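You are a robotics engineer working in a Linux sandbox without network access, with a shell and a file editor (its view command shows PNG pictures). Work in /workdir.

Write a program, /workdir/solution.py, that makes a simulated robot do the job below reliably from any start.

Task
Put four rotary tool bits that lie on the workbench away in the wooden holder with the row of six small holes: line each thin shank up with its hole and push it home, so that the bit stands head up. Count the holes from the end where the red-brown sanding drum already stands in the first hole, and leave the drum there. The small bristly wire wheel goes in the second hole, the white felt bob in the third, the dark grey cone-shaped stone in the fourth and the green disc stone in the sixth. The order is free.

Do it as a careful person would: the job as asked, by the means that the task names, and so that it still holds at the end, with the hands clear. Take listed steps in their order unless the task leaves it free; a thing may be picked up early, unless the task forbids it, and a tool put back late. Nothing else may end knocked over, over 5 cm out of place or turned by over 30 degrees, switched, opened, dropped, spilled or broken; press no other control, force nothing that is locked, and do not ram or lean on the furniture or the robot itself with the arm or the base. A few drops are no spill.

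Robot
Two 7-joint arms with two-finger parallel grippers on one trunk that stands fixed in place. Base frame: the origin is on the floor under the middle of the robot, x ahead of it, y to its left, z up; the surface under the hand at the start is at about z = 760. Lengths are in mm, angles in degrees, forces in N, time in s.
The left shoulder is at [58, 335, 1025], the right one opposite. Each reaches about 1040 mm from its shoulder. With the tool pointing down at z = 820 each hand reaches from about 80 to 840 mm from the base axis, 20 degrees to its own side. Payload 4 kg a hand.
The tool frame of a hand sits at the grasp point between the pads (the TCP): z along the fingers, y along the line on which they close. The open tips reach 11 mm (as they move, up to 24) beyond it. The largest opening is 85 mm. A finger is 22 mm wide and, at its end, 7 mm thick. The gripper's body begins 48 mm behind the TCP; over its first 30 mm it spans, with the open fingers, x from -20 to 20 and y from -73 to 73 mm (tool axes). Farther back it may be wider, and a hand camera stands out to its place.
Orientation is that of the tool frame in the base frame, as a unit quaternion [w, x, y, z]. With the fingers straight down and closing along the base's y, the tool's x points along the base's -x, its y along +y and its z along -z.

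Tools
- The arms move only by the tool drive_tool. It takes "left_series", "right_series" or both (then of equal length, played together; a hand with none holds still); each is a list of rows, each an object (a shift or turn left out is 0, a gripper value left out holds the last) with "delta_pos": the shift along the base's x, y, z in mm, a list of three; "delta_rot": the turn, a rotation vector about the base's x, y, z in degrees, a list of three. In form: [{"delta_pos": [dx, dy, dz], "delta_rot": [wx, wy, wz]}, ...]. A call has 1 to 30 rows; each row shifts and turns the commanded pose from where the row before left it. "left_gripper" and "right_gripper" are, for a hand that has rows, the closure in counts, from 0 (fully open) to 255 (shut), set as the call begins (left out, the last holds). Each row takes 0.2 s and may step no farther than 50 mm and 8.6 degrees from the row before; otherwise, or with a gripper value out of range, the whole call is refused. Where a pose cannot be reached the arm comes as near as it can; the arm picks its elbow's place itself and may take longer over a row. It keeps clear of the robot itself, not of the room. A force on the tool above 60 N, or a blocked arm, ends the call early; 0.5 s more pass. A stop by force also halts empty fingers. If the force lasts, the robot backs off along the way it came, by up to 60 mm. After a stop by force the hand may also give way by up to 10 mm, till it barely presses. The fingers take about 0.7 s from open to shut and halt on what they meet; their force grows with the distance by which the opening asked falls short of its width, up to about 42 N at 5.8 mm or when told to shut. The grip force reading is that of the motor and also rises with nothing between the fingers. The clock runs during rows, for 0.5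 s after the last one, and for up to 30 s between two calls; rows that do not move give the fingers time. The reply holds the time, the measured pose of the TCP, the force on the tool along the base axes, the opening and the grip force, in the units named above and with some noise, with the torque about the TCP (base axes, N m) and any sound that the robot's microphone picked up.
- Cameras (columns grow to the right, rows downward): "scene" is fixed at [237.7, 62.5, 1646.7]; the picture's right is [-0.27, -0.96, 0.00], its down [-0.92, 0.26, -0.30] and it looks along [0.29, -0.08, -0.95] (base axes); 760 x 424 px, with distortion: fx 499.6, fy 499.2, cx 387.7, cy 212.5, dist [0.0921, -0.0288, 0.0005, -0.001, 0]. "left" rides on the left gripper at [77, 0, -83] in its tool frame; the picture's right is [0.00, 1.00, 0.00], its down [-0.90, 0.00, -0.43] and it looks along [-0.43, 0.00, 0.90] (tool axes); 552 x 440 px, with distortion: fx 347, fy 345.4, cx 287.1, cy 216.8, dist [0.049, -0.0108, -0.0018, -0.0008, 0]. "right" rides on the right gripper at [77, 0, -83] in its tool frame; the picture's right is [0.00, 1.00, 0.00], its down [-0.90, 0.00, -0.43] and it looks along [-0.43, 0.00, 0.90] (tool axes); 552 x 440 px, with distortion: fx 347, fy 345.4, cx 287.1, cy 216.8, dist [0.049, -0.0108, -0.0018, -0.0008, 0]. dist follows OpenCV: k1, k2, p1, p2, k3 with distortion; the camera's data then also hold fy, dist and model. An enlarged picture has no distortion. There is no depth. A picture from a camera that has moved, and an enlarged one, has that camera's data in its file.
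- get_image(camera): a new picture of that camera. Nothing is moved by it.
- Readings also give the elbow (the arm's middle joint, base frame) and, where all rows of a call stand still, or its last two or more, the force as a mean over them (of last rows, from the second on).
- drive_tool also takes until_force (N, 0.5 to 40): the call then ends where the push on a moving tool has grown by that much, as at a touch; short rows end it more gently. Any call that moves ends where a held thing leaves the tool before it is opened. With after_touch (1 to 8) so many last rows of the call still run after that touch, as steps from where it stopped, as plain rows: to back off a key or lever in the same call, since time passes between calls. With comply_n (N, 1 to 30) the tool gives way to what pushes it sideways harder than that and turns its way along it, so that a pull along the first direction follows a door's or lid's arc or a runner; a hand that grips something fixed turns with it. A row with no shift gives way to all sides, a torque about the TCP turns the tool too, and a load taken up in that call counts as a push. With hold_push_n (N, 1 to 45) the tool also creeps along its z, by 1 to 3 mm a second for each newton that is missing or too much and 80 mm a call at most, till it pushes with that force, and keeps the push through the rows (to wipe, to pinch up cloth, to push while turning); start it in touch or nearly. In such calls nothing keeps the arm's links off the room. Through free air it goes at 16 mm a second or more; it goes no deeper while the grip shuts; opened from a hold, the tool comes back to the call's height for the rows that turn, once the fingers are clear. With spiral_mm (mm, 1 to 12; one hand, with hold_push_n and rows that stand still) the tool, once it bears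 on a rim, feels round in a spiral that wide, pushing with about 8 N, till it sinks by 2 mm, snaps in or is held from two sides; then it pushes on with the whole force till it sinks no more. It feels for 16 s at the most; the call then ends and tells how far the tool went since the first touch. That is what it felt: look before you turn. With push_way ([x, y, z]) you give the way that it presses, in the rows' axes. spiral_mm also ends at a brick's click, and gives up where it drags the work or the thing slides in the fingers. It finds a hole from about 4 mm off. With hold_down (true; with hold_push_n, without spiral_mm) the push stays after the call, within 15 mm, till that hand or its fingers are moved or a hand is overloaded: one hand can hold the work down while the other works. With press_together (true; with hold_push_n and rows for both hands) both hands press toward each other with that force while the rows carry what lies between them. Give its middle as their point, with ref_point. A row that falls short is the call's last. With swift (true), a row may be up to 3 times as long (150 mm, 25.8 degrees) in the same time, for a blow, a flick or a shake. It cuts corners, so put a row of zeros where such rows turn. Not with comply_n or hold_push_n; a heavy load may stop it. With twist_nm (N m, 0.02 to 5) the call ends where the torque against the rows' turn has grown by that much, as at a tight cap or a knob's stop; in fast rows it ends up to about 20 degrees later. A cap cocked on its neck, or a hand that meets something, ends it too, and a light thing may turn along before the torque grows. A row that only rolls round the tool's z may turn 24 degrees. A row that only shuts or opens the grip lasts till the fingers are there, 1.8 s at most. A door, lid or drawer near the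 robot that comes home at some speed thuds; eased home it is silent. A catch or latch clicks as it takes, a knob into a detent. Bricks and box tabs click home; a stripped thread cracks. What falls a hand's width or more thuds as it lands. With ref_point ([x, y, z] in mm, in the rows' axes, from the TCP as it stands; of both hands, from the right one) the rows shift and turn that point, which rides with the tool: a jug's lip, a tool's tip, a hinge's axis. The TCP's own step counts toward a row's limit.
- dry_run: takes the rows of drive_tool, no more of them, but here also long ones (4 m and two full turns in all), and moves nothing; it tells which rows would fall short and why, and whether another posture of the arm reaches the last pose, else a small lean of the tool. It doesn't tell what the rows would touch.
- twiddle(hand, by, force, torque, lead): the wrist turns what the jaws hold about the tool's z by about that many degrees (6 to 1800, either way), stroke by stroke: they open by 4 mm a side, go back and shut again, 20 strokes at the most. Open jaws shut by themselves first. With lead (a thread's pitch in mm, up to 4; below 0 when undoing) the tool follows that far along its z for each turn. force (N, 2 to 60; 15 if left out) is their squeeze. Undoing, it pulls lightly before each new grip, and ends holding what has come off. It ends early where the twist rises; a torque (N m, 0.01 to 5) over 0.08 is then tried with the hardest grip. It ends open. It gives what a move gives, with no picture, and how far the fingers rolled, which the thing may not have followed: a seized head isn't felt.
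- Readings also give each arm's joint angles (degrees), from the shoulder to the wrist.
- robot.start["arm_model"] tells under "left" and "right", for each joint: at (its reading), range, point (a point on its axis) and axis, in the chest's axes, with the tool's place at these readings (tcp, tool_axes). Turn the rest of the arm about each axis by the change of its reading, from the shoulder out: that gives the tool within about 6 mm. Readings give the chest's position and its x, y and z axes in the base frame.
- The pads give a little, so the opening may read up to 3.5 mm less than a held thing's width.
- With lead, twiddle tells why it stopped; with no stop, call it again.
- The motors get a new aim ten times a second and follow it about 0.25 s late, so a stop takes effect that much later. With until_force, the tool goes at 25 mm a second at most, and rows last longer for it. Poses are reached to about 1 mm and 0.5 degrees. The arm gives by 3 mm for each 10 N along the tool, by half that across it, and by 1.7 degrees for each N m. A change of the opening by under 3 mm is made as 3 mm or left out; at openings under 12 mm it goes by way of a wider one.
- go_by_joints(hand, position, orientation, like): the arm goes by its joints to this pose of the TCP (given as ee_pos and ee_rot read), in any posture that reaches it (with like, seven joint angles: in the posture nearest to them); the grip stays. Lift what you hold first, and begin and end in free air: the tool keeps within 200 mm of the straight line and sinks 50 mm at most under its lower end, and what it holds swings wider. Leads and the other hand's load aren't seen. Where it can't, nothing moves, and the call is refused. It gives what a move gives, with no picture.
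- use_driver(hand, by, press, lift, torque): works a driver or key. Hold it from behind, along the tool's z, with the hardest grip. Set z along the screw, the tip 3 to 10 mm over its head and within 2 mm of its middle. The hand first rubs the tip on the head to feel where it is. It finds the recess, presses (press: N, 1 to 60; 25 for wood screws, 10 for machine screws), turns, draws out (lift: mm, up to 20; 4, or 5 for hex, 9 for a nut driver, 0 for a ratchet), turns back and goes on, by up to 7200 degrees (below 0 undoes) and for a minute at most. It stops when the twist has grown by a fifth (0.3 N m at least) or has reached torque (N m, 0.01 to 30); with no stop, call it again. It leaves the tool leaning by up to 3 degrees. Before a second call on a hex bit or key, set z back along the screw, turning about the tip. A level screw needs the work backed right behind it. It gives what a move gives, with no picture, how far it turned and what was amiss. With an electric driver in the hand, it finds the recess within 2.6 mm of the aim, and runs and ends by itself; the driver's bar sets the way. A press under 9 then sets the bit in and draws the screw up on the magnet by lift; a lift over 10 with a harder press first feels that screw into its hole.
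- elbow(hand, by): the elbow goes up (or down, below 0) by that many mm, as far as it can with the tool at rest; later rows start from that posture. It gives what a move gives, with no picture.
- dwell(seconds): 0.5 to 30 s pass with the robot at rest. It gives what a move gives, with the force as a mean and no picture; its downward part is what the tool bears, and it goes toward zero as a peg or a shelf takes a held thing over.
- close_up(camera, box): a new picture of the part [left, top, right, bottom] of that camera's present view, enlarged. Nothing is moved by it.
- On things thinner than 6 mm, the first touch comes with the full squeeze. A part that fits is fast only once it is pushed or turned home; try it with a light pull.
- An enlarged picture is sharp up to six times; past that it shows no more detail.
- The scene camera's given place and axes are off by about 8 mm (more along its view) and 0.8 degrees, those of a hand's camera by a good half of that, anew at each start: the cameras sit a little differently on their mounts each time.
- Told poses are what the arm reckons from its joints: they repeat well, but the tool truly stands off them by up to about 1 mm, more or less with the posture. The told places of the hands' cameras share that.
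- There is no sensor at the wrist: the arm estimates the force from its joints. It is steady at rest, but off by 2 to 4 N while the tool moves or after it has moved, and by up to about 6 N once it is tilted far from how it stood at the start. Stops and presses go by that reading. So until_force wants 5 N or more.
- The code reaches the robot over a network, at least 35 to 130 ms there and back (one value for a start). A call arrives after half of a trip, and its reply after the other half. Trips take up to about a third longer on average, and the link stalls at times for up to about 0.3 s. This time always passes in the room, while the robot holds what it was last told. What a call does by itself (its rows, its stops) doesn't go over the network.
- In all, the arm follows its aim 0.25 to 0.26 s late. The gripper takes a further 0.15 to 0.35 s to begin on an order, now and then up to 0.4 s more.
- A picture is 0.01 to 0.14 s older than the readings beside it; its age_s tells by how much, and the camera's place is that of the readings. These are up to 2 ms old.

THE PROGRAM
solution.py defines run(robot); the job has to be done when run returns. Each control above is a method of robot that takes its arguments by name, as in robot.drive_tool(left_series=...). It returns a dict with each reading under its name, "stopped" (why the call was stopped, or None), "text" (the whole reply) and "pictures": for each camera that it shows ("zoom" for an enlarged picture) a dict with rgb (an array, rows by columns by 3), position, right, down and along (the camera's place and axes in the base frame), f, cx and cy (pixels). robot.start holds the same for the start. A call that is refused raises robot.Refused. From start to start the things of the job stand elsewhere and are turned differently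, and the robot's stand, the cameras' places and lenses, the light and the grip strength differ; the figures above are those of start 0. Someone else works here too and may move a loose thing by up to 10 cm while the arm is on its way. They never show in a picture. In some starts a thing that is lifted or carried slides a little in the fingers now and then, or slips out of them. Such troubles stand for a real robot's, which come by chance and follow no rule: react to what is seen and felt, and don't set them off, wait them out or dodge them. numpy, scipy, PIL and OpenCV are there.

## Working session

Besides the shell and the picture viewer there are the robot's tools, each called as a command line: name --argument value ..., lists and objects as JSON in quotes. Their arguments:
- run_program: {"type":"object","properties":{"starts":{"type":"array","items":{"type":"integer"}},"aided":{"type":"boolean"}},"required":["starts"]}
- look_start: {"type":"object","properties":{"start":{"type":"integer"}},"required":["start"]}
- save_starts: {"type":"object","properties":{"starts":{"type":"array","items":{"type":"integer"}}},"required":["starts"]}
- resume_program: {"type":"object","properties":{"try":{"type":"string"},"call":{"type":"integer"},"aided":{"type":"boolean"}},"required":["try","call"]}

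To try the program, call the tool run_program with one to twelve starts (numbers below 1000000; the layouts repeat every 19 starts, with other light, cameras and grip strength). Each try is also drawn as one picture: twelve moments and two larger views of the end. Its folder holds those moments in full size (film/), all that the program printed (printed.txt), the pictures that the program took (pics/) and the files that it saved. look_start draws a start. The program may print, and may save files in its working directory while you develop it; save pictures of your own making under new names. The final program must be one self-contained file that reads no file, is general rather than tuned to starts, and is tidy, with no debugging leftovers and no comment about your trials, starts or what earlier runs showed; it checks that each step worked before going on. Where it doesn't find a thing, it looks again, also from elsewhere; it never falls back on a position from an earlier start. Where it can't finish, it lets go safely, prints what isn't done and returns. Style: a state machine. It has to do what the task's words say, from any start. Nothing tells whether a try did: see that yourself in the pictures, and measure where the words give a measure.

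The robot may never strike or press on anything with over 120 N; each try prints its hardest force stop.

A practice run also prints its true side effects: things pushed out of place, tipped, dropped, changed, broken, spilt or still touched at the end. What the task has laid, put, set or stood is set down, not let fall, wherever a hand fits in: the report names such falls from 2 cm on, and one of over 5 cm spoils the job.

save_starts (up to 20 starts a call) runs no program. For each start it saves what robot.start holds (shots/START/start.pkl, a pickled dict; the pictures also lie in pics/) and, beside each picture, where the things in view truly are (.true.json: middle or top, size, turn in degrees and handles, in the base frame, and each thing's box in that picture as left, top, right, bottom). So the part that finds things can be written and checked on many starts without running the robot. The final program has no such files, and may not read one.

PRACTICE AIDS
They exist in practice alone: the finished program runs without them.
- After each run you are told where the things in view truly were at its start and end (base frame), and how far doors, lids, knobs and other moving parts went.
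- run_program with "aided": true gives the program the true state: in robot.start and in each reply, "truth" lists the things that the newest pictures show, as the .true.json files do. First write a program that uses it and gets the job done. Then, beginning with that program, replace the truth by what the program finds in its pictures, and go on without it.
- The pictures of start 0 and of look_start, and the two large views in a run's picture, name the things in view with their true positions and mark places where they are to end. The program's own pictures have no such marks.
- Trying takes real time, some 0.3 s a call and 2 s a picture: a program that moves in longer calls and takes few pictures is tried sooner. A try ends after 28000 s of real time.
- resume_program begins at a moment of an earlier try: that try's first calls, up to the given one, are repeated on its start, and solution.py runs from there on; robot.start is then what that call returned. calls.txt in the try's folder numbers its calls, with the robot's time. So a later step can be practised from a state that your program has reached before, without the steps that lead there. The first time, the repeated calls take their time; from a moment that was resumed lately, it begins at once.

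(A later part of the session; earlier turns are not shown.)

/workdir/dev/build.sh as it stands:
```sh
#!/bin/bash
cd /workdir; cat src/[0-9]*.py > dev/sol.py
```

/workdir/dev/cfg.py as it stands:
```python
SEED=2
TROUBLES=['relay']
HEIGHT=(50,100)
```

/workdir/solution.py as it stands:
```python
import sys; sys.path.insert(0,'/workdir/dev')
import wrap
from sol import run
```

run_program --starts '[84,90]'

```text
start 84: the program ran to its end; ended at 713 s after 475 calls; force stops 0; side effects: none; picture: runs/036_start84/film.png
truly, at the start (base frame, mm): wire brush wheel middle [581.0, 393.0, 779.0], turned 170.0 degrees; bit holder second hole top [590.0, 148.0, 765.0], turned -90.0 degrees; felt polishing bob middle [470.0, 120.0, 766.0], turned 0.0 degrees; bit holder third hole top [590.0, 116.0, 765.0], turned -90.0 degrees; cone grinding stone middle [505.0, 0.0, 765.0], turned -90.0 degrees; bit holder fourth hole top [590.0, 84.0, 765.0], turned -90.0 degrees; disc grinding stone middle [548.0, -120.0, 766.0], turned -90.0 degrees; bit holder sixth hole top [590.0, 20.0, 765.0], turned -90.0 degrees; sanding drum middle [590.0, 180.0, 786.0], turned -90.0 degrees; bit holder middle [590.0, 100.0, 771.0], turned -90.0 degrees; wood scrap middle [655.0, -220.0, 769.0], turned -70.0 degrees; rotary tool power switch middle [762.0, 6.0, 815.0], slid to 0.0 (shut 0.0, open 13.0); rotary tool speed dial middle [754.0, 39.0, 816.0], turned to 120.0 degrees (shut 0.0, open 180.0); rotary tool cord middle [726.0, 447.0, 767.0]; depth guide thumb screw middle [789.0, -102.0, 819.0], turned to 0.0 degrees (shut 0.0, open 180.0); shaft lock button middle [782.0, -74.0, 806.0], slid to -0.0 (shut 0.0, open 3.0)
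truly, at the end (base frame, mm): wire brush wheel middle [589.0, 147.0, 784.0], turned -39.0 degrees; bit holder second hole top [590.0, 147.0, 765.0], turned -90.0 degrees; felt polishing bob middle [589.0, 116.0, 785.0], turned -116.0 degrees; bit holder third hole top [590.0, 115.0, 765.0], turned -90.0 degrees; cone grinding stone middle [589.0, 83.0, 790.0], turned 31.0 degrees; bit holder fourth hole top [590.0, 83.0, 765.0], turned -90.0 degrees; disc grinding stone middle [590.0, 20.0, 784.0], turned 10.0 degrees; bit holder sixth hole top [590.0, 19.0, 765.0], turned -90.0 degrees; drill bit middle [521.0, -410.0, 761.0], turned -90.0 degrees; pencil middle [430.0, -500.0, 764.0], turned -90.0 degrees; engraving burr middle [479.0, -400.0, 762.0], turned -90.0 degrees; g clamp screw bar middle [643.0, -534.0, 771.0], turned to 0.0 degrees (shut 0.0, open -200.0); g clamp pad middle [643.0, -609.0, 771.0], slid to 0.0 (shut -39.0, open 39.0); pine offcut middle [660.0, -360.0, 769.0], turned -87.0 degrees; g clamp middle [672.0, -608.0, 771.0], turned -90.0 degrees; rotary tool cord middle [726.0, 447.0, 767.0]
truly, parts that move: rotary tool power switch slides from 0 (shut) to 13 (open) mm: 0 at the start, 0 to 0 on the way, 0 at the end; rotary tool speed dial turns from 0 (shut) to 180 (open) degrees: 120 at the start, 120 to 120 on the way, 120 at the end; depth guide thumb screw turns from 0 (shut) to 180 (open) degrees: 0 at the start, 0 to 0 on the way, 0 at the end; shaft lock button slides from 0 (shut) to 3 (open) mm: -0 at the start, -0 to -0 on the way, -0 at the end; g clamp screw bar turns from 0 (shut) to -200 (open) degrees: 0 at the start, 0 to 0 on the way, 0 at the end; depth guide bell slides from 0 (shut) to 12 (open) mm: -0 at the start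, -0 to -0 on the way, -0 at the end; g clamp pad slides from -39 (shut) to 39 (open) mm: 0 at the start, 0 to 0 on the way, 0 at the end
the wire wheel stands in hole 2
the felt bob stands in hole 3
the cone stone stands in hole 4
the disc stone stands in hole 6

start 90: the program ran to its end; ended at 698 s after 475 calls; force stops 0; side effects: none; picture: runs/036_start90/film.png
truly, at the start (base frame, mm): wire brush wheel middle [411.0, 267.0, 779.0], turned 84.0 degrees; bit holder second hole top [640.0, 98.0, 765.0], turned -90.0 degrees; felt polishing bob middle [520.0, 70.0, 766.0], turned 0.0 degrees; bit holder third hole top [640.0, 66.0, 765.0], turned -90.0 degrees; cone grinding stone middle [555.0, -50.0, 765.0], turned -90.0 degrees; bit holder fourth hole top [640.0, 34.0, 765.0], turned -90.0 degrees; disc grinding stone middle [598.0, -170.0, 766.0], turned -90.0 degrees; bit holder sixth hole top [640.0, -30.0, 765.0], turned -90.0 degrees; wood scrap middle [705.0, -270.0, 769.0], turned -70.0 degrees; engraving burr middle [529.0, -450.0, 762.0], turned -90.0 degrees; bit holder middle [640.0, 50.0, 771.0], turned -90.0 degrees; drill bit middle [571.0, -460.0, 761.0], turned -90.0 degrees; pine offcut middle [710.0, -410.0, 769.0], turned -87.0 degrees; depth guide thumb screw middle [839.0, -152.0, 819.0], turned to 0.0 degrees (shut 0.0, open 180.0); shaft lock button middle [832.0, -124.0, 806.0], slid to -0.0 (shut 0.0, open 3.0); sanding drum middle [640.0, 130.0, 786.0], turned -90.0 degrees
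truly, at the end (base frame, mm): wire brush wheel middle [638.0, 98.0, 784.0], turned -43.0 degrees; bit holder second hole top [638.0, 97.0, 765.0], turned -92.0 degrees; felt polishing bob middle [637.0, 65.0, 785.0], turned -130.0 degrees; bit holder third hole top [637.0, 65.0, 765.0], turned -92.0 degrees; cone grinding stone middle [635.0, 32.0, 791.0], turned 4.0 degrees; bit holder fourth hole top [636.0, 33.0, 765.0], turned -92.0 degrees; disc grinding stone middle [635.0, -31.0, 784.0], turned 6.0 degrees; bit holder sixth hole top [634.0, -31.0, 765.0], turned -92.0 degrees; engraving burr middle [529.0, -450.0, 762.0], turned -90.0 degrees; pencil middle [480.0, -550.0, 764.0], turned -90.0 degrees; drill bit middle [571.0, -460.0, 761.0], turned -90.0 degrees; pine offcut middle [710.0, -410.0, 769.0], turned -87.0 degrees; rotary tool cord middle [776.0, 397.0, 767.0]; wood scrap middle [705.0, -270.0, 769.0], turned -70.0 degrees; sanding drum middle [639.0, 129.0, 786.0], turned -92.0 degrees
truly, parts that move: depth guide thumb screw turns from 0 (shut) to 180 (open) degrees: 0 at the start, 0 to 0 on the way, 0 at the end; shaft lock button slides from 0 (shut) to 3 (open) mm: -0 at the start, -0 to -0 on the way, -0 at the end; rotary tool speed dial turns from 0 (shut) to 180 (open) degrees: 120 at the start, 120 to 120 on the way, 120 at the end; rotary tool power switch slides from 0 (shut) to 13 (open) mm: 0 at the start, 0 to 0 on the way, 0 at the end; g clamp screw bar turns from 0 (shut) to -200 (open) degrees: 0 at the start, 0 to 0 on the way, 0 at the end; depth guide bell slides from 0 (shut) to 12 (open) mm: -0 at the start, -0 to -0 on the way, -0 at the end
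the wire wheel stands in hole 2
the felt bob stands in hole 3
the cone stone stands in hole 4
the disc stone stands in hole 6
```

```bash
cd /workdir; python3 dev/summ.py 036; grep -h -A14 "== set_down" runs/036_start*/log.txt | grep until_force | cut -c1-125; grep -E "^(== push|== let|  seen)|until_force': (6|12)" runs/036_start90/log.txt | grep -A5 "== push" | grep -v "^--" | cut -c1-135 | head -32
```

```text
036_start84 pics 92 swings 1 finds 8 inspects 1
     !! trouble relay
     == set_down wire wheel 
     !! trouble relay
     == set_down felt bob 
     rim x2 felt bob tip [ 0.    0.54 10.82]
     !! trouble relay
     == set_down cone stone 
     !! trouble relay
     == set_down disc stone 
036_start90 pics 98 swings 2 finds 8 inspects 1
     !! trouble relay
     == set_down wire wheel 
     !! trouble relay
     == set_down felt bob 
     !! trouble relay
     == set_down cone stone 
     !! trouble relay
     == set_down disc stone 
102 t134.9 drive l 30 {'until_force': 6.0} [417.4 100.2 805.5] [  0. 125.] gap 18.5 F [ 1.9 -0.3 -0.3] J [  8  59 -30  75   8
103 t136.3 drive l 5 {'until_force': 6.0} [417.9 100.3 804.6] [  0. 125.] gap 18.5 F [ 3.1  1.1 -0.1] J [  8  60 -30  75   8 
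202 t290.1 drive r 30 {'until_force': 6.0} [411.7  99.9 789. ] [  0. 115.] gap 11.7 F [ 1.4 -0.2  0.5] J [ 39  62  -7  57 -10
203 t291.5 drive r 5 {'until_force': 6.0} [411.7 100.2 789. ] [  0. 115.] gap 11.7 F [ 1.  -1.1  0.8] J [ 39  62  -7  57 -10 
310 t459.1 drive r 30 {'until_force': 6.0} [405.5  98.2 786.8] [  0. 100.] gap 16.4 F [ 1.4  0.4 -0.7] J [ 38  54 -17  74   7
311 t460.4 drive r 4 {'until_force': 6.0} [405.5  98.5 786.8] [  0. 100.] gap 16.4 F [ 0.9  0.8 -0.1] J [ 38  54 -17  74   7 
408 t614.4 drive r 30 {'until_force': 6.0} [405.4  92.  786. ] [  0. 100.] gap 19.2 F [1.1 3.3 1.1] J [ 37  54 -18  75   8  5
409 t615.8 drive r 4 {'until_force': 6.0} [405.4  92.2 786. ] [  0. 100.] gap 19.2 F [1.3 3.3 1.8] J [ 37  54 -18  75   8  59
111 t145.2 drive l 30 {'until_force': 6.0} [471.9  58.5 805.8] [ -0. 125.] gap 18.5 F [ 1.  -0.6  3.5] J [ 30  64  13  56 -23
112 t146.6 drive l 5 {'until_force': 6.0} [472.3  58.9 805.1] [ -0. 125.] gap 18.5 F [ 0.2 -1.9  0.7] J [ 30  64  13  56 -23 
208 t300.5 drive r 30 {'until_force': 6.0} [524.3  48.  786.9] [-30. 115.] gap 11.5 F [ 0.7 -2.2  0.9] J [ 12  73 -51  52  26
209 t301.8 drive r 4 {'until_force': 6.0} [524.4  48.  786.9] [-30. 115.] gap 11.5 F [ 1.9 -0.8  2.2] J [ 12  73 -51  52  25 
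311 t450.8 drive r 30 {'until_force': 6.0} [459.   50.8 785.9] [  0. 100.] gap 16.0 F [-0.5 -0.7  2. ] J [ 28  56 -24  72  14
312 t452.2 drive r 4 {'until_force': 6.0} [459.   50.9 785.9] [  0. 100.] gap 16.0 F [ 0.  -1.4  1.3] J [ 28  56 -24  72  14 
405 t591.9 drive r 30 {'until_force': 6.0} [518.7  51.  785.7] [ -0. 100.] gap 19.2 F [ 1.3 -1.1  0.2] J [ 28  61 -21  59  13
406 t593.3 drive r 4 {'until_force': 6.0} [518.7  50.9 785.7] [  0. 100.] gap 19.2 F [ 1.1 -0.4  1.4] J [ 28  61 -21  59  12 
== push_home wire wheel tip [ 0.43  0.32 10.52]
153 t210.8 drive r 22 {'until_force': 6.0} [640.   80.6 805.9] [90. 27.] gap 18.5 F [ 0.6 -1.3  2.8] J [-15 102 -93  69  52  43  59]  
155 t214.5 drive r 19 {'until_force': 12.0} [640.3  80.5 805.9] [90. 27.] gap 18.5 F [ 2.1 -0.2  0.4] J [-15 102 -93  69  52  43  60] s
== let_go wire wheel tip [  0.44   0.62 -17.21]
192 t272.3 drive r 10 {'until_force': 6.0} [518.9  49.5 791.7] [-90. 115.] gap 25.2 F [ 0.5  1.  -0.4] J [   6   56  -40   89   21   31
193 t275.2 drive r 10 {'until_force': 6.0} [519.8  49.2 786.1] [-90. 115.] gap 25.2 F [-0.5  0.8  0.9] J [   6   56  -40   89   21   30
== push_home felt bob tip [ 0.01 -0.57 11.26]
254 t370.2 drive r 22 {'until_force': 6.0} [639.9  43.9 804.4] [90. 25.] gap 11.5 F [-0.6 -1.9  4.4] J [-20 101 -89  72  44  42  66]  
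256 t374.0 drive r 19 {'until_force': 12.0} [640.3  44.1 804.5] [90. 25.] gap 11.5 F [0.4 0.  2.3] J [-20 101 -89  72  44  41  66] stop
== let_go felt bob tip [  0.59   0.5  -18.16]
294 t424.2 drive r 10 {'until_force': 6.0} [569.6 -50.1 791.1] [ -1. 100.] gap 28.5 F [ 0.9 -1.5  1.3] J [ 17  60 -23  61  15  71 -37] 
295 t426.7 drive r 10 {'until_force': 6.0} [570.1 -49.7 785. ] [ -1. 100.] gap 28.5 F [-1.3 -0.9  4.6] J [ 17  60 -22  61  15  70 -37] 
== push_home cone stone tip [-0.24  0.17 11.41]
356 t519.1 drive r 22 {'until_force': 6.0} [640.1  16.6 814.6] [90. 35.] gap 16.0 F [ 0.1 -0.4  1.2] J [-19  83 -69  74  21  38  74] st
357 t522.0 drive r 19 {'until_force': 12.0} [640.4  17.2 814.5] [90. 35.] gap 16.0 F [0.7 0.8 2.2] J [-19  83 -69  74  21  38  74] stop
== let_go cone stone tip [  0.23   0.76 -16.52]
389 t566.0 drive r 11 {'until_force': 6.0} [ 613.1 -169.5  791.2] [ -1. 100.] gap 32.0 F [ 2.3 -0.4 -0.3] J [  6  59 -20  62  14  71 -2
390 t568.6 drive r 10 {'until_force': 6.0} [ 613.1 -169.2  784.8] [ -1. 100.] gap 32.0 F [ 2.1 -1.6  2.2] J [  6  60 -19  62  14  70 -2
== push_home disc stone tip [ 0.19  0.45 10.99]
450 t657.3 drive r 22 {'until_force': 6.0} [639.5 -45.  802.7] [90. 25.] gap 19.2 F [-0.3  0.   2.9] J [-29  92 -74  74  18  42  87]  
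452 t660.9 drive r 19 {'until_force': 12.0} [640.  -44.9 802.7] [90. 25.] gap 19.2 F [-0.2  1.6  0. ] J [-29  92 -74  74  18  42  87] s
== let_go disc stone tip [  0.77   0.05 -18.43]
```

```bash
cd /workdir; printf "SEED=0\nTROUBLES=[]\nHEIGHT=(70,110)\n" > dev/cfg.py; bash dev/build.sh; cp dev/sol.py solution.py; cp solution.py my/final_037.py; python3 -c "import ast;ast.parse(open('solution.py').read())"; head -8 solution.py; md5sum solution.py
```

```text
"""Put four rotary tool bits away in their wooden holder.

The hand cameras find the holder and are calibrated on its holes.  Each bit is then taken by
its head, turned upright and held over its hole, where the other hand looks at shank and hole
from two sides.  The bit is lined up, pushed home, let go and looked at again.

Lengths are in mm, angles in degrees, forces in N; places are in the base frame.
"""
87f149fcb120340fc40adbae45098452  solution.py
```

run_program --starts '[5001,5002,5003,5004,5005,5006,5007,5008,5009]' --aided false

```text
start 5001: the program ran to its end; ended at 427 s after 296 calls; force stops 0; side effects: none; picture: runs/037_start5001/film.png
truly, at the start (base frame, mm): wire brush wheel middle [377.0, -22.0, 779.0], turned -75.0 degrees; bit holder second hole top [590.0, 48.0, 765.0], turned -90.0 degrees; felt polishing bob middle [470.0, 20.0, 766.0], turned 0.0 degrees; bit holder third hole top [590.0, 16.0, 765.0], turned -90.0 degrees; cone grinding stone middle [505.0, -100.0, 765.0], turned -90.0 degrees; bit holder fourth hole top [590.0, -16.0, 765.0], turned -90.0 degrees; disc grinding stone middle [548.0, -220.0, 766.0], turned -90.0 degrees; bit holder sixth hole top [590.0, -80.0, 765.0], turned -90.0 degrees; sanding drum middle [590.0, 80.0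, 786.0], turned -90.0 degrees; bit holder middle [590.0, 0.0, 771.0], turned -90.0 degrees; rotary tool cord middle [726.0, 347.0, 767.0]; wood scrap middle [655.0, -320.0, 769.0], turned -70.0 degrees; rotary tool power switch middle [762.0, -94.0, 815.0], slid to 0.0 (shut 0.0, open 13.0); depth guide thumb screw middle [789.0, -202.0, 819.0], turned to 0.0 degrees (shut 0.0, open 180.0); shaft lock button middle [782.0, -174.0, 806.0], slid to -0.0 (shut 0.0, open 3.0); rotary tool speed dial middle [754.0, -61.0, 816.0], turned to 120.0 degrees (shut 0.0, open 180.0)
truly, at the end (base frame, mm): wire brush wheel middle [590.0, 48.0, 784.0], turned -165.0 degrees; bit holder second hole top [590.0, 47.0, 765.0], turned -90.0 degrees; felt polishing bob middle [590.0, 15.0, 785.0], turned -162.0 degrees; bit holder third hole top [590.0, 15.0, 765.0], turned -90.0 degrees; cone grinding stone middle [590.0, -17.0, 790.0], turned -7.0 degrees; bit holder fourth hole top [590.0, -17.0, 765.0], turned -90.0 degrees; disc grinding stone middle [591.0, -80.0, 784.0], turned -5.0 degrees; bit holder sixth hole top [590.0, -81.0, 765.0], turned -90.0 degrees; drill bit middle [521.0, -510.0, 761.0], turned -90.0 degrees; engraving burr middle [479.0, -500.0, 762.0], turned -90.0 degrees; pine offcut middle [660.0, -460.0, 769.0], turned -87.0 degrees; pencil middle [430.0, -600.0, 764.0], turned -90.0 degrees; g clamp screw bar middle [643.0, -634.0, 771.0], turned to 0.0 degrees (shut 0.0, open -200.0); wood scrap middle [655.0, -320.0, 769.0], turned -70.0 degrees; rotary tool cord middle [726.0, 347.0, 767.0]; g clamp pad middle [643.0, -709.0, 771.0], slid to 0.0 (shut -39.0, open 39.0)
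truly, parts that move: rotary tool power switch slides from 0 (shut) to 13 (open) mm: 0 at the start, 0 to 0 on the way, 0 at the end; depth guide thumb screw turns from 0 (shut) to 180 (open) degrees: 0 at the start, 0 to 0 on the way, 0 at the end; shaft lock button slides from 0 (shut) to 3 (open) mm: -0 at the start, -0 to -0 on the way, -0 at the end; rotary tool speed dial turns from 0 (shut) to 180 (open) degrees: 120 at the start, 120 to 120 on the way, 120 at the end; depth guide bell slides from 0 (shut) to 12 (open) mm: -0 at the start, -0 to -0 on the way, -0 at the end; g clamp screw bar turns from 0 (shut) to -200 (open) degrees: 0 at the start, 0 to 0 on the way, 0 at the end; g clamp pad slides from -39 (shut) to 39 (open) mm: 0 at the start, 0 to 0 on the way, 0 at the end
the wire wheel stands in hole 2
the felt bob stands in hole 3
the cone stone stands in hole 4
the disc stone stands in hole 6

start 5002: the program ran to its end; ended at 453 s after 310 calls; force stops 0; side effects: none; picture: runs/037_start5002/film.png
truly, at the start (base frame, mm): wire brush wheel middle [552.0, 378.0, 779.0], turned 63.0 degrees; bit holder second hole top [590.0, 148.0, 765.0], turned -90.0 degrees; felt polishing bob middle [470.0, 120.0, 766.0], turned 0.0 degrees; bit holder third hole top [590.0, 116.0, 765.0], turned -90.0 degrees; cone grinding stone middle [505.0, 0.0, 765.0], turned -90.0 degrees; bit holder fourth hole top [590.0, 84.0, 765.0], turned -90.0 degrees; disc grinding stone middle [548.0, -120.0, 766.0], turned -90.0 degrees; bit holder sixth hole top [590.0, 20.0, 765.0], turned -90.0 degrees; sanding drum middle [590.0, 180.0, 786.0], turned -90.0 degrees; wood scrap middle [655.0, -220.0, 769.0], turned -70.0 degrees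; bit holder middle [590.0, 100.0, 771.0], turned -90.0 degrees; depth guide thumb screw middle [789.0, -102.0, 819.0], turned to 0.0 degrees (shut 0.0, open 180.0); rotary tool power switch middle [762.0, 6.0, 815.0], slid to 0.0 (shut 0.0, open 13.0); shaft lock button middle [782.0, -74.0, 806.0], slid to -0.0 (shut 0.0, open 3.0); rotary tool speed dial middle [754.0, 39.0, 816.0], turned to 120.0 degrees (shut 0.0, open 180.0); rotary tool cord middle [726.0, 447.0, 767.0]
truly, at the end (base frame, mm): wire brush wheel middle [591.0, 148.0, 784.0], turned -57.0 degrees; bit holder second hole top [590.0, 148.0, 765.0], turned -90.0 degrees; felt polishing bob middle [590.0, 117.0, 785.0], turned 162.0 degrees; bit holder third hole top [590.0, 116.0, 765.0], turned -90.0 degrees; cone grinding stone middle [590.0, 84.0, 790.0], turned -2.0 degrees; bit holder fourth hole top [590.0, 84.0, 765.0], turned -90.0 degrees; disc grinding stone middle [590.0, 20.0, 784.0], turned -4.0 degrees; bit holder sixth hole top [590.0, 20.0, 765.0], turned -90.0 degrees; drill bit middle [521.0, -410.0, 761.0], turned -90.0 degrees; pencil middle [430.0, -500.0, 764.0], turned -90.0 degrees; engraving burr middle [479.0, -400.0, 762.0], turned -90.0 degrees; g clamp screw bar middle [643.0, -534.0, 771.0], turned to 0.0 degrees (shut 0.0, open -200.0); g clamp pad middle [643.0, -609.0, 771.0], slid to 0.0 (shut -39.0, open 39.0); pine offcut middle [660.0, -360.0, 769.0], turned -87.0 degrees; g clamp middle [672.0, -608.0, 771.0], turned -90.0 degrees; rotary tool cord middle [726.0, 447.0, 767.0]
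truly, parts that move: depth guide thumb screw turns from 0 (shut) to 180 (open) degrees: 0 at the start, 0 to 0 on the way, 0 at the end; rotary tool power switch slides from 0 (shut) to 13 (open) mm: 0 at the start, 0 to 0 on the way, 0 at the end; shaft lock button slides from 0 (shut) to 3 (open) mm: -0 at the start, -0 to -0 on the way, -0 at the end; rotary tool speed dial turns from 0 (shut) to 180 (open) degrees: 120 at the start, 120 to 120 on the way, 120 at the end; g clamp screw bar turns from 0 (shut) to -200 (open) degrees: 0 at the start, 0 to 0 on the way, 0 at the end; depth guide bell slides from 0 (shut) to 12 (open) mm: -0 at the start, -0 to -0 on the way, -0 at the end; g clamp pad slides from -39 (shut) to 39 (open) mm: 0 at the start, 0 to 0 on the way, 0 at the end
the wire wheel stands in hole 2
the felt bob stands in hole 3
the cone stone stands in hole 4
the disc stone stands in hole 6

start 5003: the program ran to its end; ended at 452 s after 307 calls; force stops 0; side effects: none; picture: runs/037_start5003/film.png
truly, at the start (base frame, mm): wire brush wheel middle [526.0, 294.0, 779.0], turned 3.0 degrees; bit holder second hole top [590.0, 98.0, 765.0], turned -90.0 degrees; felt polishing bob middle [470.0, 70.0, 766.0], turned 0.0 degrees; bit holder third hole top [590.0, 66.0, 765.0], turned -90.0 degrees; cone grinding stone middle [505.0, -50.0, 765.0], turned -90.0 degrees; bit holder fourth hole top [590.0, 34.0, 765.0], turned -90.0 degrees; disc grinding stone middle [548.0, -170.0, 766.0], turned -90.0 degrees; bit holder sixth hole top [590.0, -30.0, 765.0], turned -90.0 degrees; sanding drum middle [590.0, 130.0, 786.0], turned -90.0 degrees; wood scrap middle [655.0, -270.0, 769.0], turned -70.0 degrees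; depth guide thumb screw middle [789.0, -152.0, 819.0], turned to 0.0 degrees (shut 0.0, open 180.0); bit holder middle [590.0, 50.0, 771.0], turned -90.0 degrees; shaft lock button middle [782.0, -124.0, 806.0], slid to -0.0 (shut 0.0, open 3.0); rotary tool power switch middle [762.0, -44.0, 815.0], slid to 0.0 (shut 0.0, open 13.0); rotary tool speed dial middle [754.0, -11.0, 816.0], turned to 120.0 degrees (shut 0.0, open 180.0); depth guide middle [789.0, -150.0, 789.0], turned -166.0 degrees
truly, at the end (base frame, mm): wire brush wheel middle [590.0, 97.0, 784.0], turned -117.0 degrees; bit holder second hole top [590.0, 98.0, 765.0], turned -90.0 degrees; felt polishing bob middle [589.0, 66.0, 785.0], turned -163.0 degrees; bit holder third hole top [590.0, 66.0, 765.0], turned -90.0 degrees; cone grinding stone middle [590.0, 33.0, 790.0], turned 11.0 degrees; bit holder fourth hole top [590.0, 34.0, 765.0], turned -90.0 degrees; disc grinding stone middle [590.0, -31.0, 784.0], turned 3.0 degrees; bit holder sixth hole top [590.0, -30.0, 765.0], turned -90.0 degrees; drill bit middle [521.0, -460.0, 761.0], turned -90.0 degrees; engraving burr middle [479.0, -450.0, 762.0], turned -90.0 degrees; pencil middle [430.0, -550.0, 764.0], turned -90.0 degrees; pine offcut middle [660.0, -410.0, 769.0], turned -87.0 degrees; g clamp screw bar middle [643.0, -584.0, 771.0], turned to 0.0 degrees (shut 0.0, open -200.0); g clamp pad middle [643.0, -659.0, 771.0], slid to 0.0 (shut -39.0, open 39.0); rotary tool cord middle [726.0, 397.0, 767.0]; g clamp middle [672.0, -658.0, 771.0], turned -90.0 degrees
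truly, parts that move: depth guide thumb screw turns from 0 (shut) to 180 (open) degrees: 0 at the start, 0 to 0 on the way, 0 at the end; shaft lock button slides from 0 (shut) to 3 (open) mm: -0 at the start, -0 to -0 on the way, -0 at the end; rotary tool power switch slides from 0 (shut) to 13 (open) mm: 0 at the start, 0 to 0 on the way, 0 at the end; rotary tool speed dial turns from 0 (shut) to 180 (open) degrees: 120 at the start, 120 to 120 on the way, 120 at the end; depth guide bell slides from 0 (shut) to 12 (open) mm: -0 at the start, -0 to -0 on the way, -0 at the end; g clamp screw bar turns from 0 (shut) to -200 (open) degrees: 0 at the start, 0 to 0 on the way, 0 at the end; g clamp pad slides from -39 (shut) to 39 (open) mm: 0 at the start, 0 to 0 on the way, 0 at the end
the wire wheel stands in hole 2
the felt bob stands in hole 3
the cone stone stands in hole 4
the disc stone stands in hole 6

start 5004: the program ran to its end; ended at 446 s after 309 calls; force stops 0; side effects: none; picture: runs/037_start5004/film.png
truly, at the start (base frame, mm): wire brush wheel middle [444.0, 306.0, 779.0], turned 36.0 degrees; bit holder second hole top [590.0, 98.0, 765.0], turned -90.0 degrees; felt polishing bob middle [470.0, 70.0, 766.0], turned 0.0 degrees; bit holder third hole top [590.0, 66.0, 765.0], turned -90.0 degrees; cone grinding stone middle [505.0, -50.0, 765.0], turned -90.0 degrees; bit holder fourth hole top [590.0, 34.0, 765.0], turned -90.0 degrees; disc grinding stone middle [548.0, -170.0, 766.0], turned -90.0 degrees; bit holder sixth hole top [590.0, -30.0, 765.0], turned -90.0 degrees; sanding drum middle [590.0, 130.0, 786.0], turned -90.0 degrees; wood scrap middle [655.0, -270.0, 769.0], turned -70.0 degrees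; bit holder middle [590.0, 50.0, 771.0], turned -90.0 degrees; engraving burr middle [479.0, -450.0, 762.0], turned -90.0 degrees; rotary tool cord middle [726.0, 397.0, 767.0]; pine offcut middle [660.0, -410.0, 769.0], turned -87.0 degrees; drill bit middle [521.0, -460.0, 761.0], turned -90.0 degrees; depth guide thumb screw middle [789.0, -152.0, 819.0], turned to 0.0 degrees (shut 0.0, open 180.0)
truly, at the end (base frame, mm): wire brush wheel middle [589.0, 99.0, 784.0], turned -85.0 degrees; bit holder second hole top [590.0, 98.0, 765.0], turned -90.0 degrees; felt polishing bob middle [590.0, 66.0, 785.0], turned -167.0 degrees; bit holder third hole top [590.0, 66.0, 765.0], turned -90.0 degrees; cone grinding stone middle [589.0, 33.0, 791.0], turned -9.0 degrees; bit holder fourth hole top [590.0, 34.0, 765.0], turned -90.0 degrees; disc grinding stone middle [589.0, -31.0, 784.0], turned -2.0 degrees; bit holder sixth hole top [590.0, -30.0, 765.0], turned -90.0 degrees; drill bit middle [521.0, -460.0, 761.0], turned -90.0 degrees; engraving burr middle [479.0, -450.0, 762.0], turned -90.0 degrees; pencil middle [430.0, -550.0, 764.0], turned -90.0 degrees; pine offcut middle [660.0, -410.0, 769.0], turned -87.0 degrees; g clamp screw bar middle [643.0, -584.0, 771.0], turned to 0.0 degrees (shut 0.0, open -200.0); g clamp pad middle [643.0, -659.0, 771.0], slid to 0.0 (shut -39.0, open 39.0); rotary tool cord middle [726.0, 397.0, 767.0]; g clamp middle [672.0, -658.0, 771.0], turned -90.0 degrees
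truly, parts that move: depth guide thumb screw turns from 0 (shut) to 180 (open) degrees: 0 at the start, 0 to 0 on the way, 0 at the end; shaft lock button slides from 0 (shut) to 3 (open) mm: -0 at the start, -0 to -0 on the way, -0 at the end; rotary tool power switch slides from 0 (shut) to 13 (open) mm: 0 at the start, 0 to 0 on the way, 0 at the end; rotary tool speed dial turns from 0 (shut) to 180 (open) degrees: 120 at the start, 120 to 120 on the way, 120 at the end; g clamp screw bar turns from 0 (shut) to -200 (open) degrees: 0 at the start, 0 to 0 on the way, 0 at the end; depth guide bell slides from 0 (shut) to 12 (open) mm: -0 at the start, -0 to -0 on the way, -0 at the end; g clamp pad slides from -39 (shut) to 39 (open) mm: 0 at the start, 0 to 0 on the way, 0 at the end
the wire wheel stands in hole 2
the felt bob stands in hole 3
the cone stone stands in hole 4
the disc stone stands in hole 6

start 5005: the program ran to its end; ended at 455 s after 315 calls; force stops 0; side effects: none; picture: runs/037_start5005/film.png
truly, at the start (base frame, mm): wire brush wheel middle [581.0, 393.0, 779.0], turned 170.0 degrees; bit holder second hole top [590.0, 148.0, 765.0], turned -90.0 degrees; felt polishing bob middle [470.0, 120.0, 766.0], turned 0.0 degrees; bit holder third hole top [590.0, 116.0, 765.0], turned -90.0 degrees; cone grinding stone middle [505.0, 0.0, 765.0], turned -90.0 degrees; bit holder fourth hole top [590.0, 84.0, 765.0], turned -90.0 degrees; disc grinding stone middle [548.0, -120.0, 766.0], turned -90.0 degrees; bit holder sixth hole top [590.0, 20.0, 765.0], turned -90.0 degrees; wood scrap middle [655.0, -220.0, 769.0], turned -70.0 degrees; sanding drum middle [590.0, 180.0, 786.0], turned -90.0 degrees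; depth guide thumb screw middle [789.0, -102.0, 819.0], turned to 0.0 degrees (shut 0.0, open 180.0); rotary tool cord middle [726.0, 447.0, 767.0]; shaft lock button middle [782.0, -74.0, 806.0], slid to -0.0 (shut 0.0, open 3.0); rotary tool power switch middle [762.0, 6.0, 815.0], slid to 0.0 (shut 0.0, open 13.0); bit holder middle [590.0, 100.0, 771.0], turned -90.0 degrees; depth guide middle [789.0, -100.0, 789.0], turned -166.0 degrees
truly, at the end (base frame, mm): wire brush wheel middle [589.0, 149.0, 784.0], turned 158.0 degrees; bit holder second hole top [589.0, 148.0, 765.0], turned -90.0 degrees; felt polishing bob middle [589.0, 116.0, 785.0], turned 173.0 degrees; bit holder third hole top [590.0, 116.0, 765.0], turned -90.0 degrees; cone grinding stone middle [589.0, 84.0, 790.0], turned -13.0 degrees; bit holder fourth hole top [590.0, 84.0, 765.0], turned -90.0 degrees; disc grinding stone middle [589.0, 20.0, 784.0], turned -13.0 degrees; bit holder sixth hole top [590.0, 20.0, 765.0], turned -90.0 degrees; drill bit middle [521.0, -410.0, 761.0], turned -90.0 degrees; pencil middle [430.0, -500.0, 764.0], turned -90.0 degrees; engraving burr middle [479.0, -400.0, 762.0], turned -90.0 degrees; g clamp screw bar middle [643.0, -534.0, 771.0], turned to 0.0 degrees (shut 0.0, open -200.0); g clamp pad middle [643.0, -609.0, 771.0], slid to 0.0 (shut -39.0, open 39.0); pine offcut middle [660.0, -360.0, 769.0], turned -87.0 degrees; g clamp middle [672.0, -608.0, 771.0], turned -90.0 degrees; rotary tool cord middle [726.0, 447.0, 767.0]
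truly, parts that move: depth guide thumb screw turns from 0 (shut) to 180 (open) degrees: 0 at the start, 0 to 0 on the way, 0 at the end; shaft lock button slides from 0 (shut) to 3 (open) mm: -0 at the start, -0 to -0 on the way, -0 at the end; rotary tool power switch slides from 0 (shut) to 13 (open) mm: 0 at the start, 0 to 0 on the way, 0 at the end; depth guide bell slides from 0 (shut) to 12 (open) mm: -0 at the start, -0 to -0 on the way, -0 at the end; rotary tool speed dial turns from 0 (shut) to 180 (open) degrees: 120 at the start, 120 to 120 on the way, 120 at the end; g clamp screw bar turns from 0 (shut) to -200 (open) degrees: 0 at the start, 0 to 0 on the way, 0 at the end; g clamp pad slides from -39 (shut) to 39 (open) mm: 0 at the start, 0 to 0 on the way, 0 at the end
the wire wheel stands in hole 2
the felt bob stands in hole 3
the cone stone stands in hole 4
the disc stone stands in hole 6

start 5006: the program ran to its end; ended at 431 s after 289 calls; force stops 0; side effects: none; picture: runs/037_start5006/film.png
truly, at the start (base frame, mm): wire brush wheel middle [334.0, 5.0, 779.0], turned 52.0 degrees; bit holder second hole top [540.0, 98.0, 765.0], turned -90.0 degrees; felt polishing bob middle [420.0, 70.0, 766.0], turned 0.0 degrees; bit holder third hole top [540.0, 66.0, 765.0], turned -90.0 degrees; cone grinding stone middle [455.0, -50.0, 765.0], turned -90.0 degrees; bit holder fourth hole top [540.0, 34.0, 765.0], turned -90.0 degrees; disc grinding stone middle [498.0, -170.0, 766.0], turned -90.0 degrees; bit holder sixth hole top [540.0, -30.0, 765.0], turned -90.0 degrees; sanding drum middle [540.0, 130.0, 786.0], turned -90.0 degrees; bit holder middle [540.0, 50.0, 771.0], turned -90.0 degrees; rotary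 tool cord middle [676.0, 397.0, 767.0]; rotary tool speed dial middle [704.0, -11.0, 816.0], turned to 120.0 degrees (shut 0.0, open 180.0); wood scrap middle [605.0, -270.0, 769.0], turned -70.0 degrees; rotary tool power switch middle [712.0, -44.0, 815.0], slid to 0.0 (shut 0.0, open 13.0); depth guide thumb screw middle [739.0, -152.0, 819.0], turned to 0.0 degrees (shut 0.0, open 180.0); shaft lock button middle [732.0, -124.0, 806.0], slid to -0.0 (shut 0.0, open 3.0)
truly, at the end (base frame, mm): wire brush wheel middle [540.0, 98.0, 784.0], turned -38.0 degrees; bit holder second hole top [540.0, 98.0, 765.0], turned -90.0 degrees; felt polishing bob middle [539.0, 65.0, 785.0], turned -169.0 degrees; bit holder third hole top [540.0, 66.0, 765.0], turned -90.0 degrees; cone grinding stone middle [540.0, 33.0, 790.0], turned 0.0 degrees; bit holder fourth hole top [540.0, 34.0, 765.0], turned -90.0 degrees; disc grinding stone middle [540.0, -31.0, 784.0], turned 6.0 degrees; bit holder sixth hole top [540.0, -30.0, 765.0], turned -90.0 degrees; drill bit middle [471.0, -460.0, 761.0], turned -90.0 degrees; engraving burr middle [429.0, -450.0, 762.0], turned -90.0 degrees; pine offcut middle [610.0, -410.0, 769.0], turned -87.0 degrees; g clamp screw bar middle [593.0, -584.0, 771.0], turned to 0.0 degrees (shut 0.0, open -200.0); pencil middle [380.0, -550.0, 764.0], turned -90.0 degrees; rotary tool cord middle [676.0, 397.0, 767.0]; g clamp pad middle [593.0, -659.0, 771.0], slid to 0.0 (shut -39.0, open 39.0); g clamp middle [622.0, -658.0, 771.0], turned -90.0 degrees
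truly, parts that move: rotary tool speed dial turns from 0 (shut) to 180 (open) degrees: 120 at the start, 120 to 120 on the way, 120 at the end; rotary tool power switch slides from 0 (shut) to 13 (open) mm: 0 at the start, 0 to 0 on the way, 0 at the end; depth guide thumb screw turns from 0 (shut) to 180 (open) degrees: 0 at the start, 0 to 0 on the way, 0 at the end; shaft lock button slides from 0 (shut) to 3 (open) mm: -0 at the start, -0 to -0 on the way, -0 at the end; g clamp screw bar turns from 0 (shut) to -200 (open) degrees: 0 at the start, 0 to 0 on the way, 0 at the end; g clamp pad slides from -39 (shut) to 39 (open) mm: 0 at the start, 0 to 0 on the way, 0 at the end; depth guide bell slides from 0 (shut) to 12 (open) mm: -0 at the start, -0 to -0 on the way, -0 at the end
the wire wheel stands in hole 2
the felt bob stands in hole 3
the cone stone stands in hole 4
the disc stone stands in hole 6

start 5007: the program ran to its end; ended at 441 s after 293 calls; force stops 0; side effects: none; picture: runs/037_start5007/film.png
truly, at the start (base frame, mm): wire brush wheel middle [307.0, 189.0, 779.0], turned -156.0 degrees; bit holder second hole top [540.0, 98.0, 765.0], turned -90.0 degrees; felt polishing bob middle [420.0, 70.0, 766.0], turned 0.0 degrees; bit holder third hole top [540.0, 66.0, 765.0], turned -90.0 degrees; cone grinding stone middle [455.0, -50.0, 765.0], turned -90.0 degrees; bit holder fourth hole top [540.0, 34.0, 765.0], turned -90.0 degrees; disc grinding stone middle [498.0, -170.0, 766.0], turned -90.0 degrees; bit holder sixth hole top [540.0, -30.0, 765.0], turned -90.0 degrees; sanding drum middle [540.0, 130.0, 786.0], turned -90.0 degrees; bit holder middle [540.0, 50.0, 771.0], turned -90.0 degrees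; rotary tool cord middle [676.0, 397.0, 767.0]; wood scrap middle [605.0, -270.0, 769.0], turned -70.0 degrees; rotary tool speed dial middle [704.0, -11.0, 816.0], turned to 120.0 degrees (shut 0.0, open 180.0); rotary tool power switch middle [712.0, -44.0, 815.0], slid to 0.0 (shut 0.0, open 13.0); depth guide thumb screw middle [739.0, -152.0, 819.0], turned to 0.0 degrees (shut 0.0, open 180.0); shaft lock button middle [732.0, -124.0, 806.0], slid to -0.0 (shut 0.0, open 3.0)
truly, at the end (base frame, mm): wire brush wheel middle [541.0, 98.0, 784.0], turned 116.0 degrees; bit holder second hole top [540.0, 98.0, 765.0], turned -90.0 degrees; felt polishing bob middle [540.0, 66.0, 785.0], turned 179.0 degrees; bit holder third hole top [540.0, 66.0, 765.0], turned -90.0 degrees; cone grinding stone middle [539.0, 33.0, 791.0], turned 13.0 degrees; bit holder fourth hole top [540.0, 34.0, 765.0], turned -90.0 degrees; disc grinding stone middle [541.0, -30.0, 784.0], turned 3.0 degrees; bit holder sixth hole top [540.0, -30.0, 765.0], turned -90.0 degrees; drill bit middle [471.0, -460.0, 761.0], turned -90.0 degrees; engraving burr middle [429.0, -450.0, 762.0], turned -90.0 degrees; pine offcut middle [610.0, -410.0, 769.0], turned -87.0 degrees; g clamp screw bar middle [593.0, -584.0, 771.0], turned to 0.0 degrees (shut 0.0, open -200.0); pencil middle [380.0, -550.0, 764.0], turned -90.0 degrees; rotary tool cord middle [676.0, 397.0, 767.0]; g clamp pad middle [593.0, -659.0, 771.0], slid to 0.0 (shut -39.0, open 39.0); g clamp middle [622.0, -658.0, 771.0], turned -90.0 degrees
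truly, parts that move: rotary tool speed dial turns from 0 (shut) to 180 (open) degrees: 120 at the start, 120 to 120 on the way, 120 at the end; rotary tool power switch slides from 0 (shut) to 13 (open) mm: 0 at the start, 0 to 0 on the way, 0 at the end; depth guide thumb screw turns from 0 (shut) to 180 (open) degrees: 0 at the start, 0 to 0 on the way, 0 at the end; shaft lock button slides from 0 (shut) to 3 (open) mm: -0 at the start, -0 to -0 on the way, -0 at the end; depth guide bell slides from 0 (shut) to 12 (open) mm: -0 at the start, -0 to -0 on the way, -0 at the end; g clamp screw bar turns from 0 (shut) to -200 (open) degrees: 0 at the start, 0 to 0 on the way, 0 at the end; g clamp pad slides from -39 (shut) to 39 (open) mm: 0 at the start, 0 to 0 on the way, 0 at the end
the wire wheel stands in hole 2
the felt bob stands in hole 3
the cone stone stands in hole 4
the disc stone stands in hole 6

start 5008: the program ran to its end; ended at 444 s after 305 calls; force stops 0; side effects: none; picture: runs/037_start5008/film.png
truly, at the start (base frame, mm): wire brush wheel middle [446.0, 24.0, 779.0], turned -40.0 degrees; bit holder second hole top [590.0, 148.0, 765.0], turned -90.0 degrees; felt polishing bob middle [470.0, 120.0, 766.0], turned 0.0 degrees; bit holder third hole top [590.0, 116.0, 765.0], turned -90.0 degrees; cone grinding stone middle [505.0, 0.0, 765.0], turned -90.0 degrees; bit holder fourth hole top [590.0, 84.0, 765.0], turned -90.0 degrees; disc grinding stone middle [548.0, -120.0, 766.0], turned -90.0 degrees; bit holder sixth hole top [590.0, 20.0, 765.0], turned -90.0 degrees; sanding drum middle [590.0, 180.0, 786.0], turned -90.0 degrees; bit holder middle [590.0, 100.0, 771.0], turned -90.0 degrees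; rotary tool cord middle [726.0, 447.0, 767.0]; wood scrap middle [655.0, -220.0, 769.0], turned -70.0 degrees; rotary tool speed dial middle [754.0, 39.0, 816.0], turned to 120.0 degrees (shut 0.0, open 180.0); engraving burr middle [479.0, -400.0, 762.0], turned -90.0 degrees; rotary tool power switch middle [762.0, 6.0, 815.0], slid to 0.0 (shut 0.0, open 13.0); drill bit middle [521.0, -410.0, 761.0], turned -90.0 degrees
truly, at the end (base frame, mm): wire brush wheel middle [589.0, 147.0, 785.0], turned -130.0 degrees; bit holder second hole top [588.0, 147.0, 765.0], turned -89.0 degrees; felt polishing bob middle [588.0, 115.0, 785.0], turned -167.0 degrees; bit holder third hole top [589.0, 115.0, 765.0], turned -89.0 degrees; cone grinding stone middle [589.0, 83.0, 790.0], turned -9.0 degrees; bit holder fourth hole top [589.0, 83.0, 765.0], turned -89.0 degrees; disc grinding stone middle [590.0, 19.0, 784.0], turned -13.0 degrees; bit holder sixth hole top [590.0, 19.0, 765.0], turned -89.0 degrees; drill bit middle [521.0, -410.0, 761.0], turned -90.0 degrees; pencil middle [430.0, -500.0, 764.0], turned -90.0 degrees; engraving burr middle [479.0, -400.0, 762.0], turned -90.0 degrees; g clamp screw bar middle [643.0, -534.0, 771.0], turned to 0.0 degrees (shut 0.0, open -200.0); g clamp pad middle [643.0, -609.0, 771.0], slid to 0.0 (shut -39.0, open 39.0); pine offcut middle [660.0, -360.0, 769.0], turned -87.0 degrees; g clamp middle [672.0, -608.0, 771.0], turned -90.0 degrees; rotary tool cord middle [726.0, 447.0, 767.0]
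truly, parts that move: rotary tool speed dial turns from 0 (shut) to 180 (open) degrees: 120 at the start, 120 to 120 on the way, 120 at the end; rotary tool power switch slides from 0 (shut) to 13 (open) mm: 0 at the start, 0 to 0 on the way, 0 at the end; depth guide thumb screw turns from 0 (shut) to 180 (open) degrees: 0 at the start, 0 to 0 on the way, 0 at the end; shaft lock button slides from 0 (shut) to 3 (open) mm: -0 at the start, -0 to -0 on the way, -0 at the end; g clamp screw bar turns from 0 (shut) to -200 (open) degrees: 0 at the start, 0 to 0 on the way, 0 at the end; g clamp pad slides from -39 (shut) to 39 (open) mm: 0 at the start, 0 to 0 on the way, 0 at the end; depth guide bell slides from 0 (shut) to 12 (open) mm: -0 at the start, -0 to -0 on the way, -0 at the end
the wire wheel stands in hole 2
the felt bob stands in hole 3
the cone stone stands in hole 4
the disc stone stands in hole 6

start 5009: the program ran to its end; ended at 495 s after 342 calls; force stops 0; side effects: none; picture: runs/037_start5009/film.png
truly, at the start (base frame, mm): wire brush wheel middle [500.0, 235.0, 779.0], turned 113.0 degrees; bit holder second hole top [640.0, 48.0, 765.0], turned -90.0 degrees; felt polishing bob middle [520.0, 20.0, 766.0], turned 0.0 degrees; bit holder third hole top [640.0, 16.0, 765.0], turned -90.0 degrees; cone grinding stone middle [555.0, -100.0, 765.0], turned -90.0 degrees; bit holder fourth hole top [640.0, -16.0, 765.0], turned -90.0 degrees; disc grinding stone middle [598.0, -220.0, 766.0], turned -90.0 degrees; bit holder sixth hole top [640.0, -80.0, 765.0], turned -90.0 degrees; sanding drum middle [640.0, 80.0, 786.0], turned -90.0 degrees; bit holder middle [640.0, 0.0, 771.0], turned -90.0 degrees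; wood scrap middle [705.0, -320.0, 769.0], turned -70.0 degrees; rotary tool power switch middle [812.0, -94.0, 815.0], slid to 0.0 (shut 0.0, open 13.0); rotary tool speed dial middle [804.0, -61.0, 816.0], turned to 120.0 degrees (shut 0.0, open 180.0); shaft lock button middle [832.0, -174.0, 806.0], slid to -0.0 (shut 0.0, open 3.0); depth guide thumb screw middle [839.0, -202.0, 819.0], turned to 0.0 degrees (shut 0.0, open 180.0); rotary tool middle [813.0, -97.0, 786.0], turned -166.0 degrees
truly, at the end (base frame, mm): wire brush wheel middle [640.0, 49.0, 784.0], turned -8.0 degrees; bit holder second hole top [640.0, 48.0, 765.0], turned -90.0 degrees; felt polishing bob middle [639.0, 15.0, 785.0], turned -169.0 degrees; bit holder third hole top [640.0, 16.0, 765.0], turned -90.0 degrees; cone grinding stone middle [641.0, -17.0, 791.0], turned 5.0 degrees; bit holder fourth hole top [639.0, -16.0, 765.0], turned -90.0 degrees; disc grinding stone middle [638.0, -79.0, 784.0], turned 8.0 degrees; bit holder sixth hole top [639.0, -80.0, 765.0], turned -90.0 degrees; engraving burr middle [529.0, -500.0, 762.0], turned -90.0 degrees; drill bit middle [571.0, -510.0, 761.0], turned -90.0 degrees; pencil middle [480.0, -600.0, 764.0], turned -90.0 degrees; rotary tool cord middle [776.0, 348.0, 767.0]
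truly, parts that move: rotary tool power switch slides from 0 (shut) to 13 (open) mm: 0 at the start, 0 to 0 on the way, 0 at the end; rotary tool speed dial turns from 0 (shut) to 180 (open) degrees: 120 at the start, 120 to 120 on the way, 120 at the end; shaft lock button slides from 0 (shut) to 3 (open) mm: -0 at the start, -0 to -0 on the way, -0 at the end; depth guide thumb screw turns from 0 (shut) to 180 (open) degrees: 0 at the start, 0 to 0 on the way, 0 at the end; depth guide bell slides from 0 (shut) to 12 (open) mm: -0 at the start, -0 to -0 on the way, -0 at the end
the wire wheel stands in hole 2
the felt bob stands in hole 3
the cone stone stands in hole 4
the disc stone stands in hole 6
```

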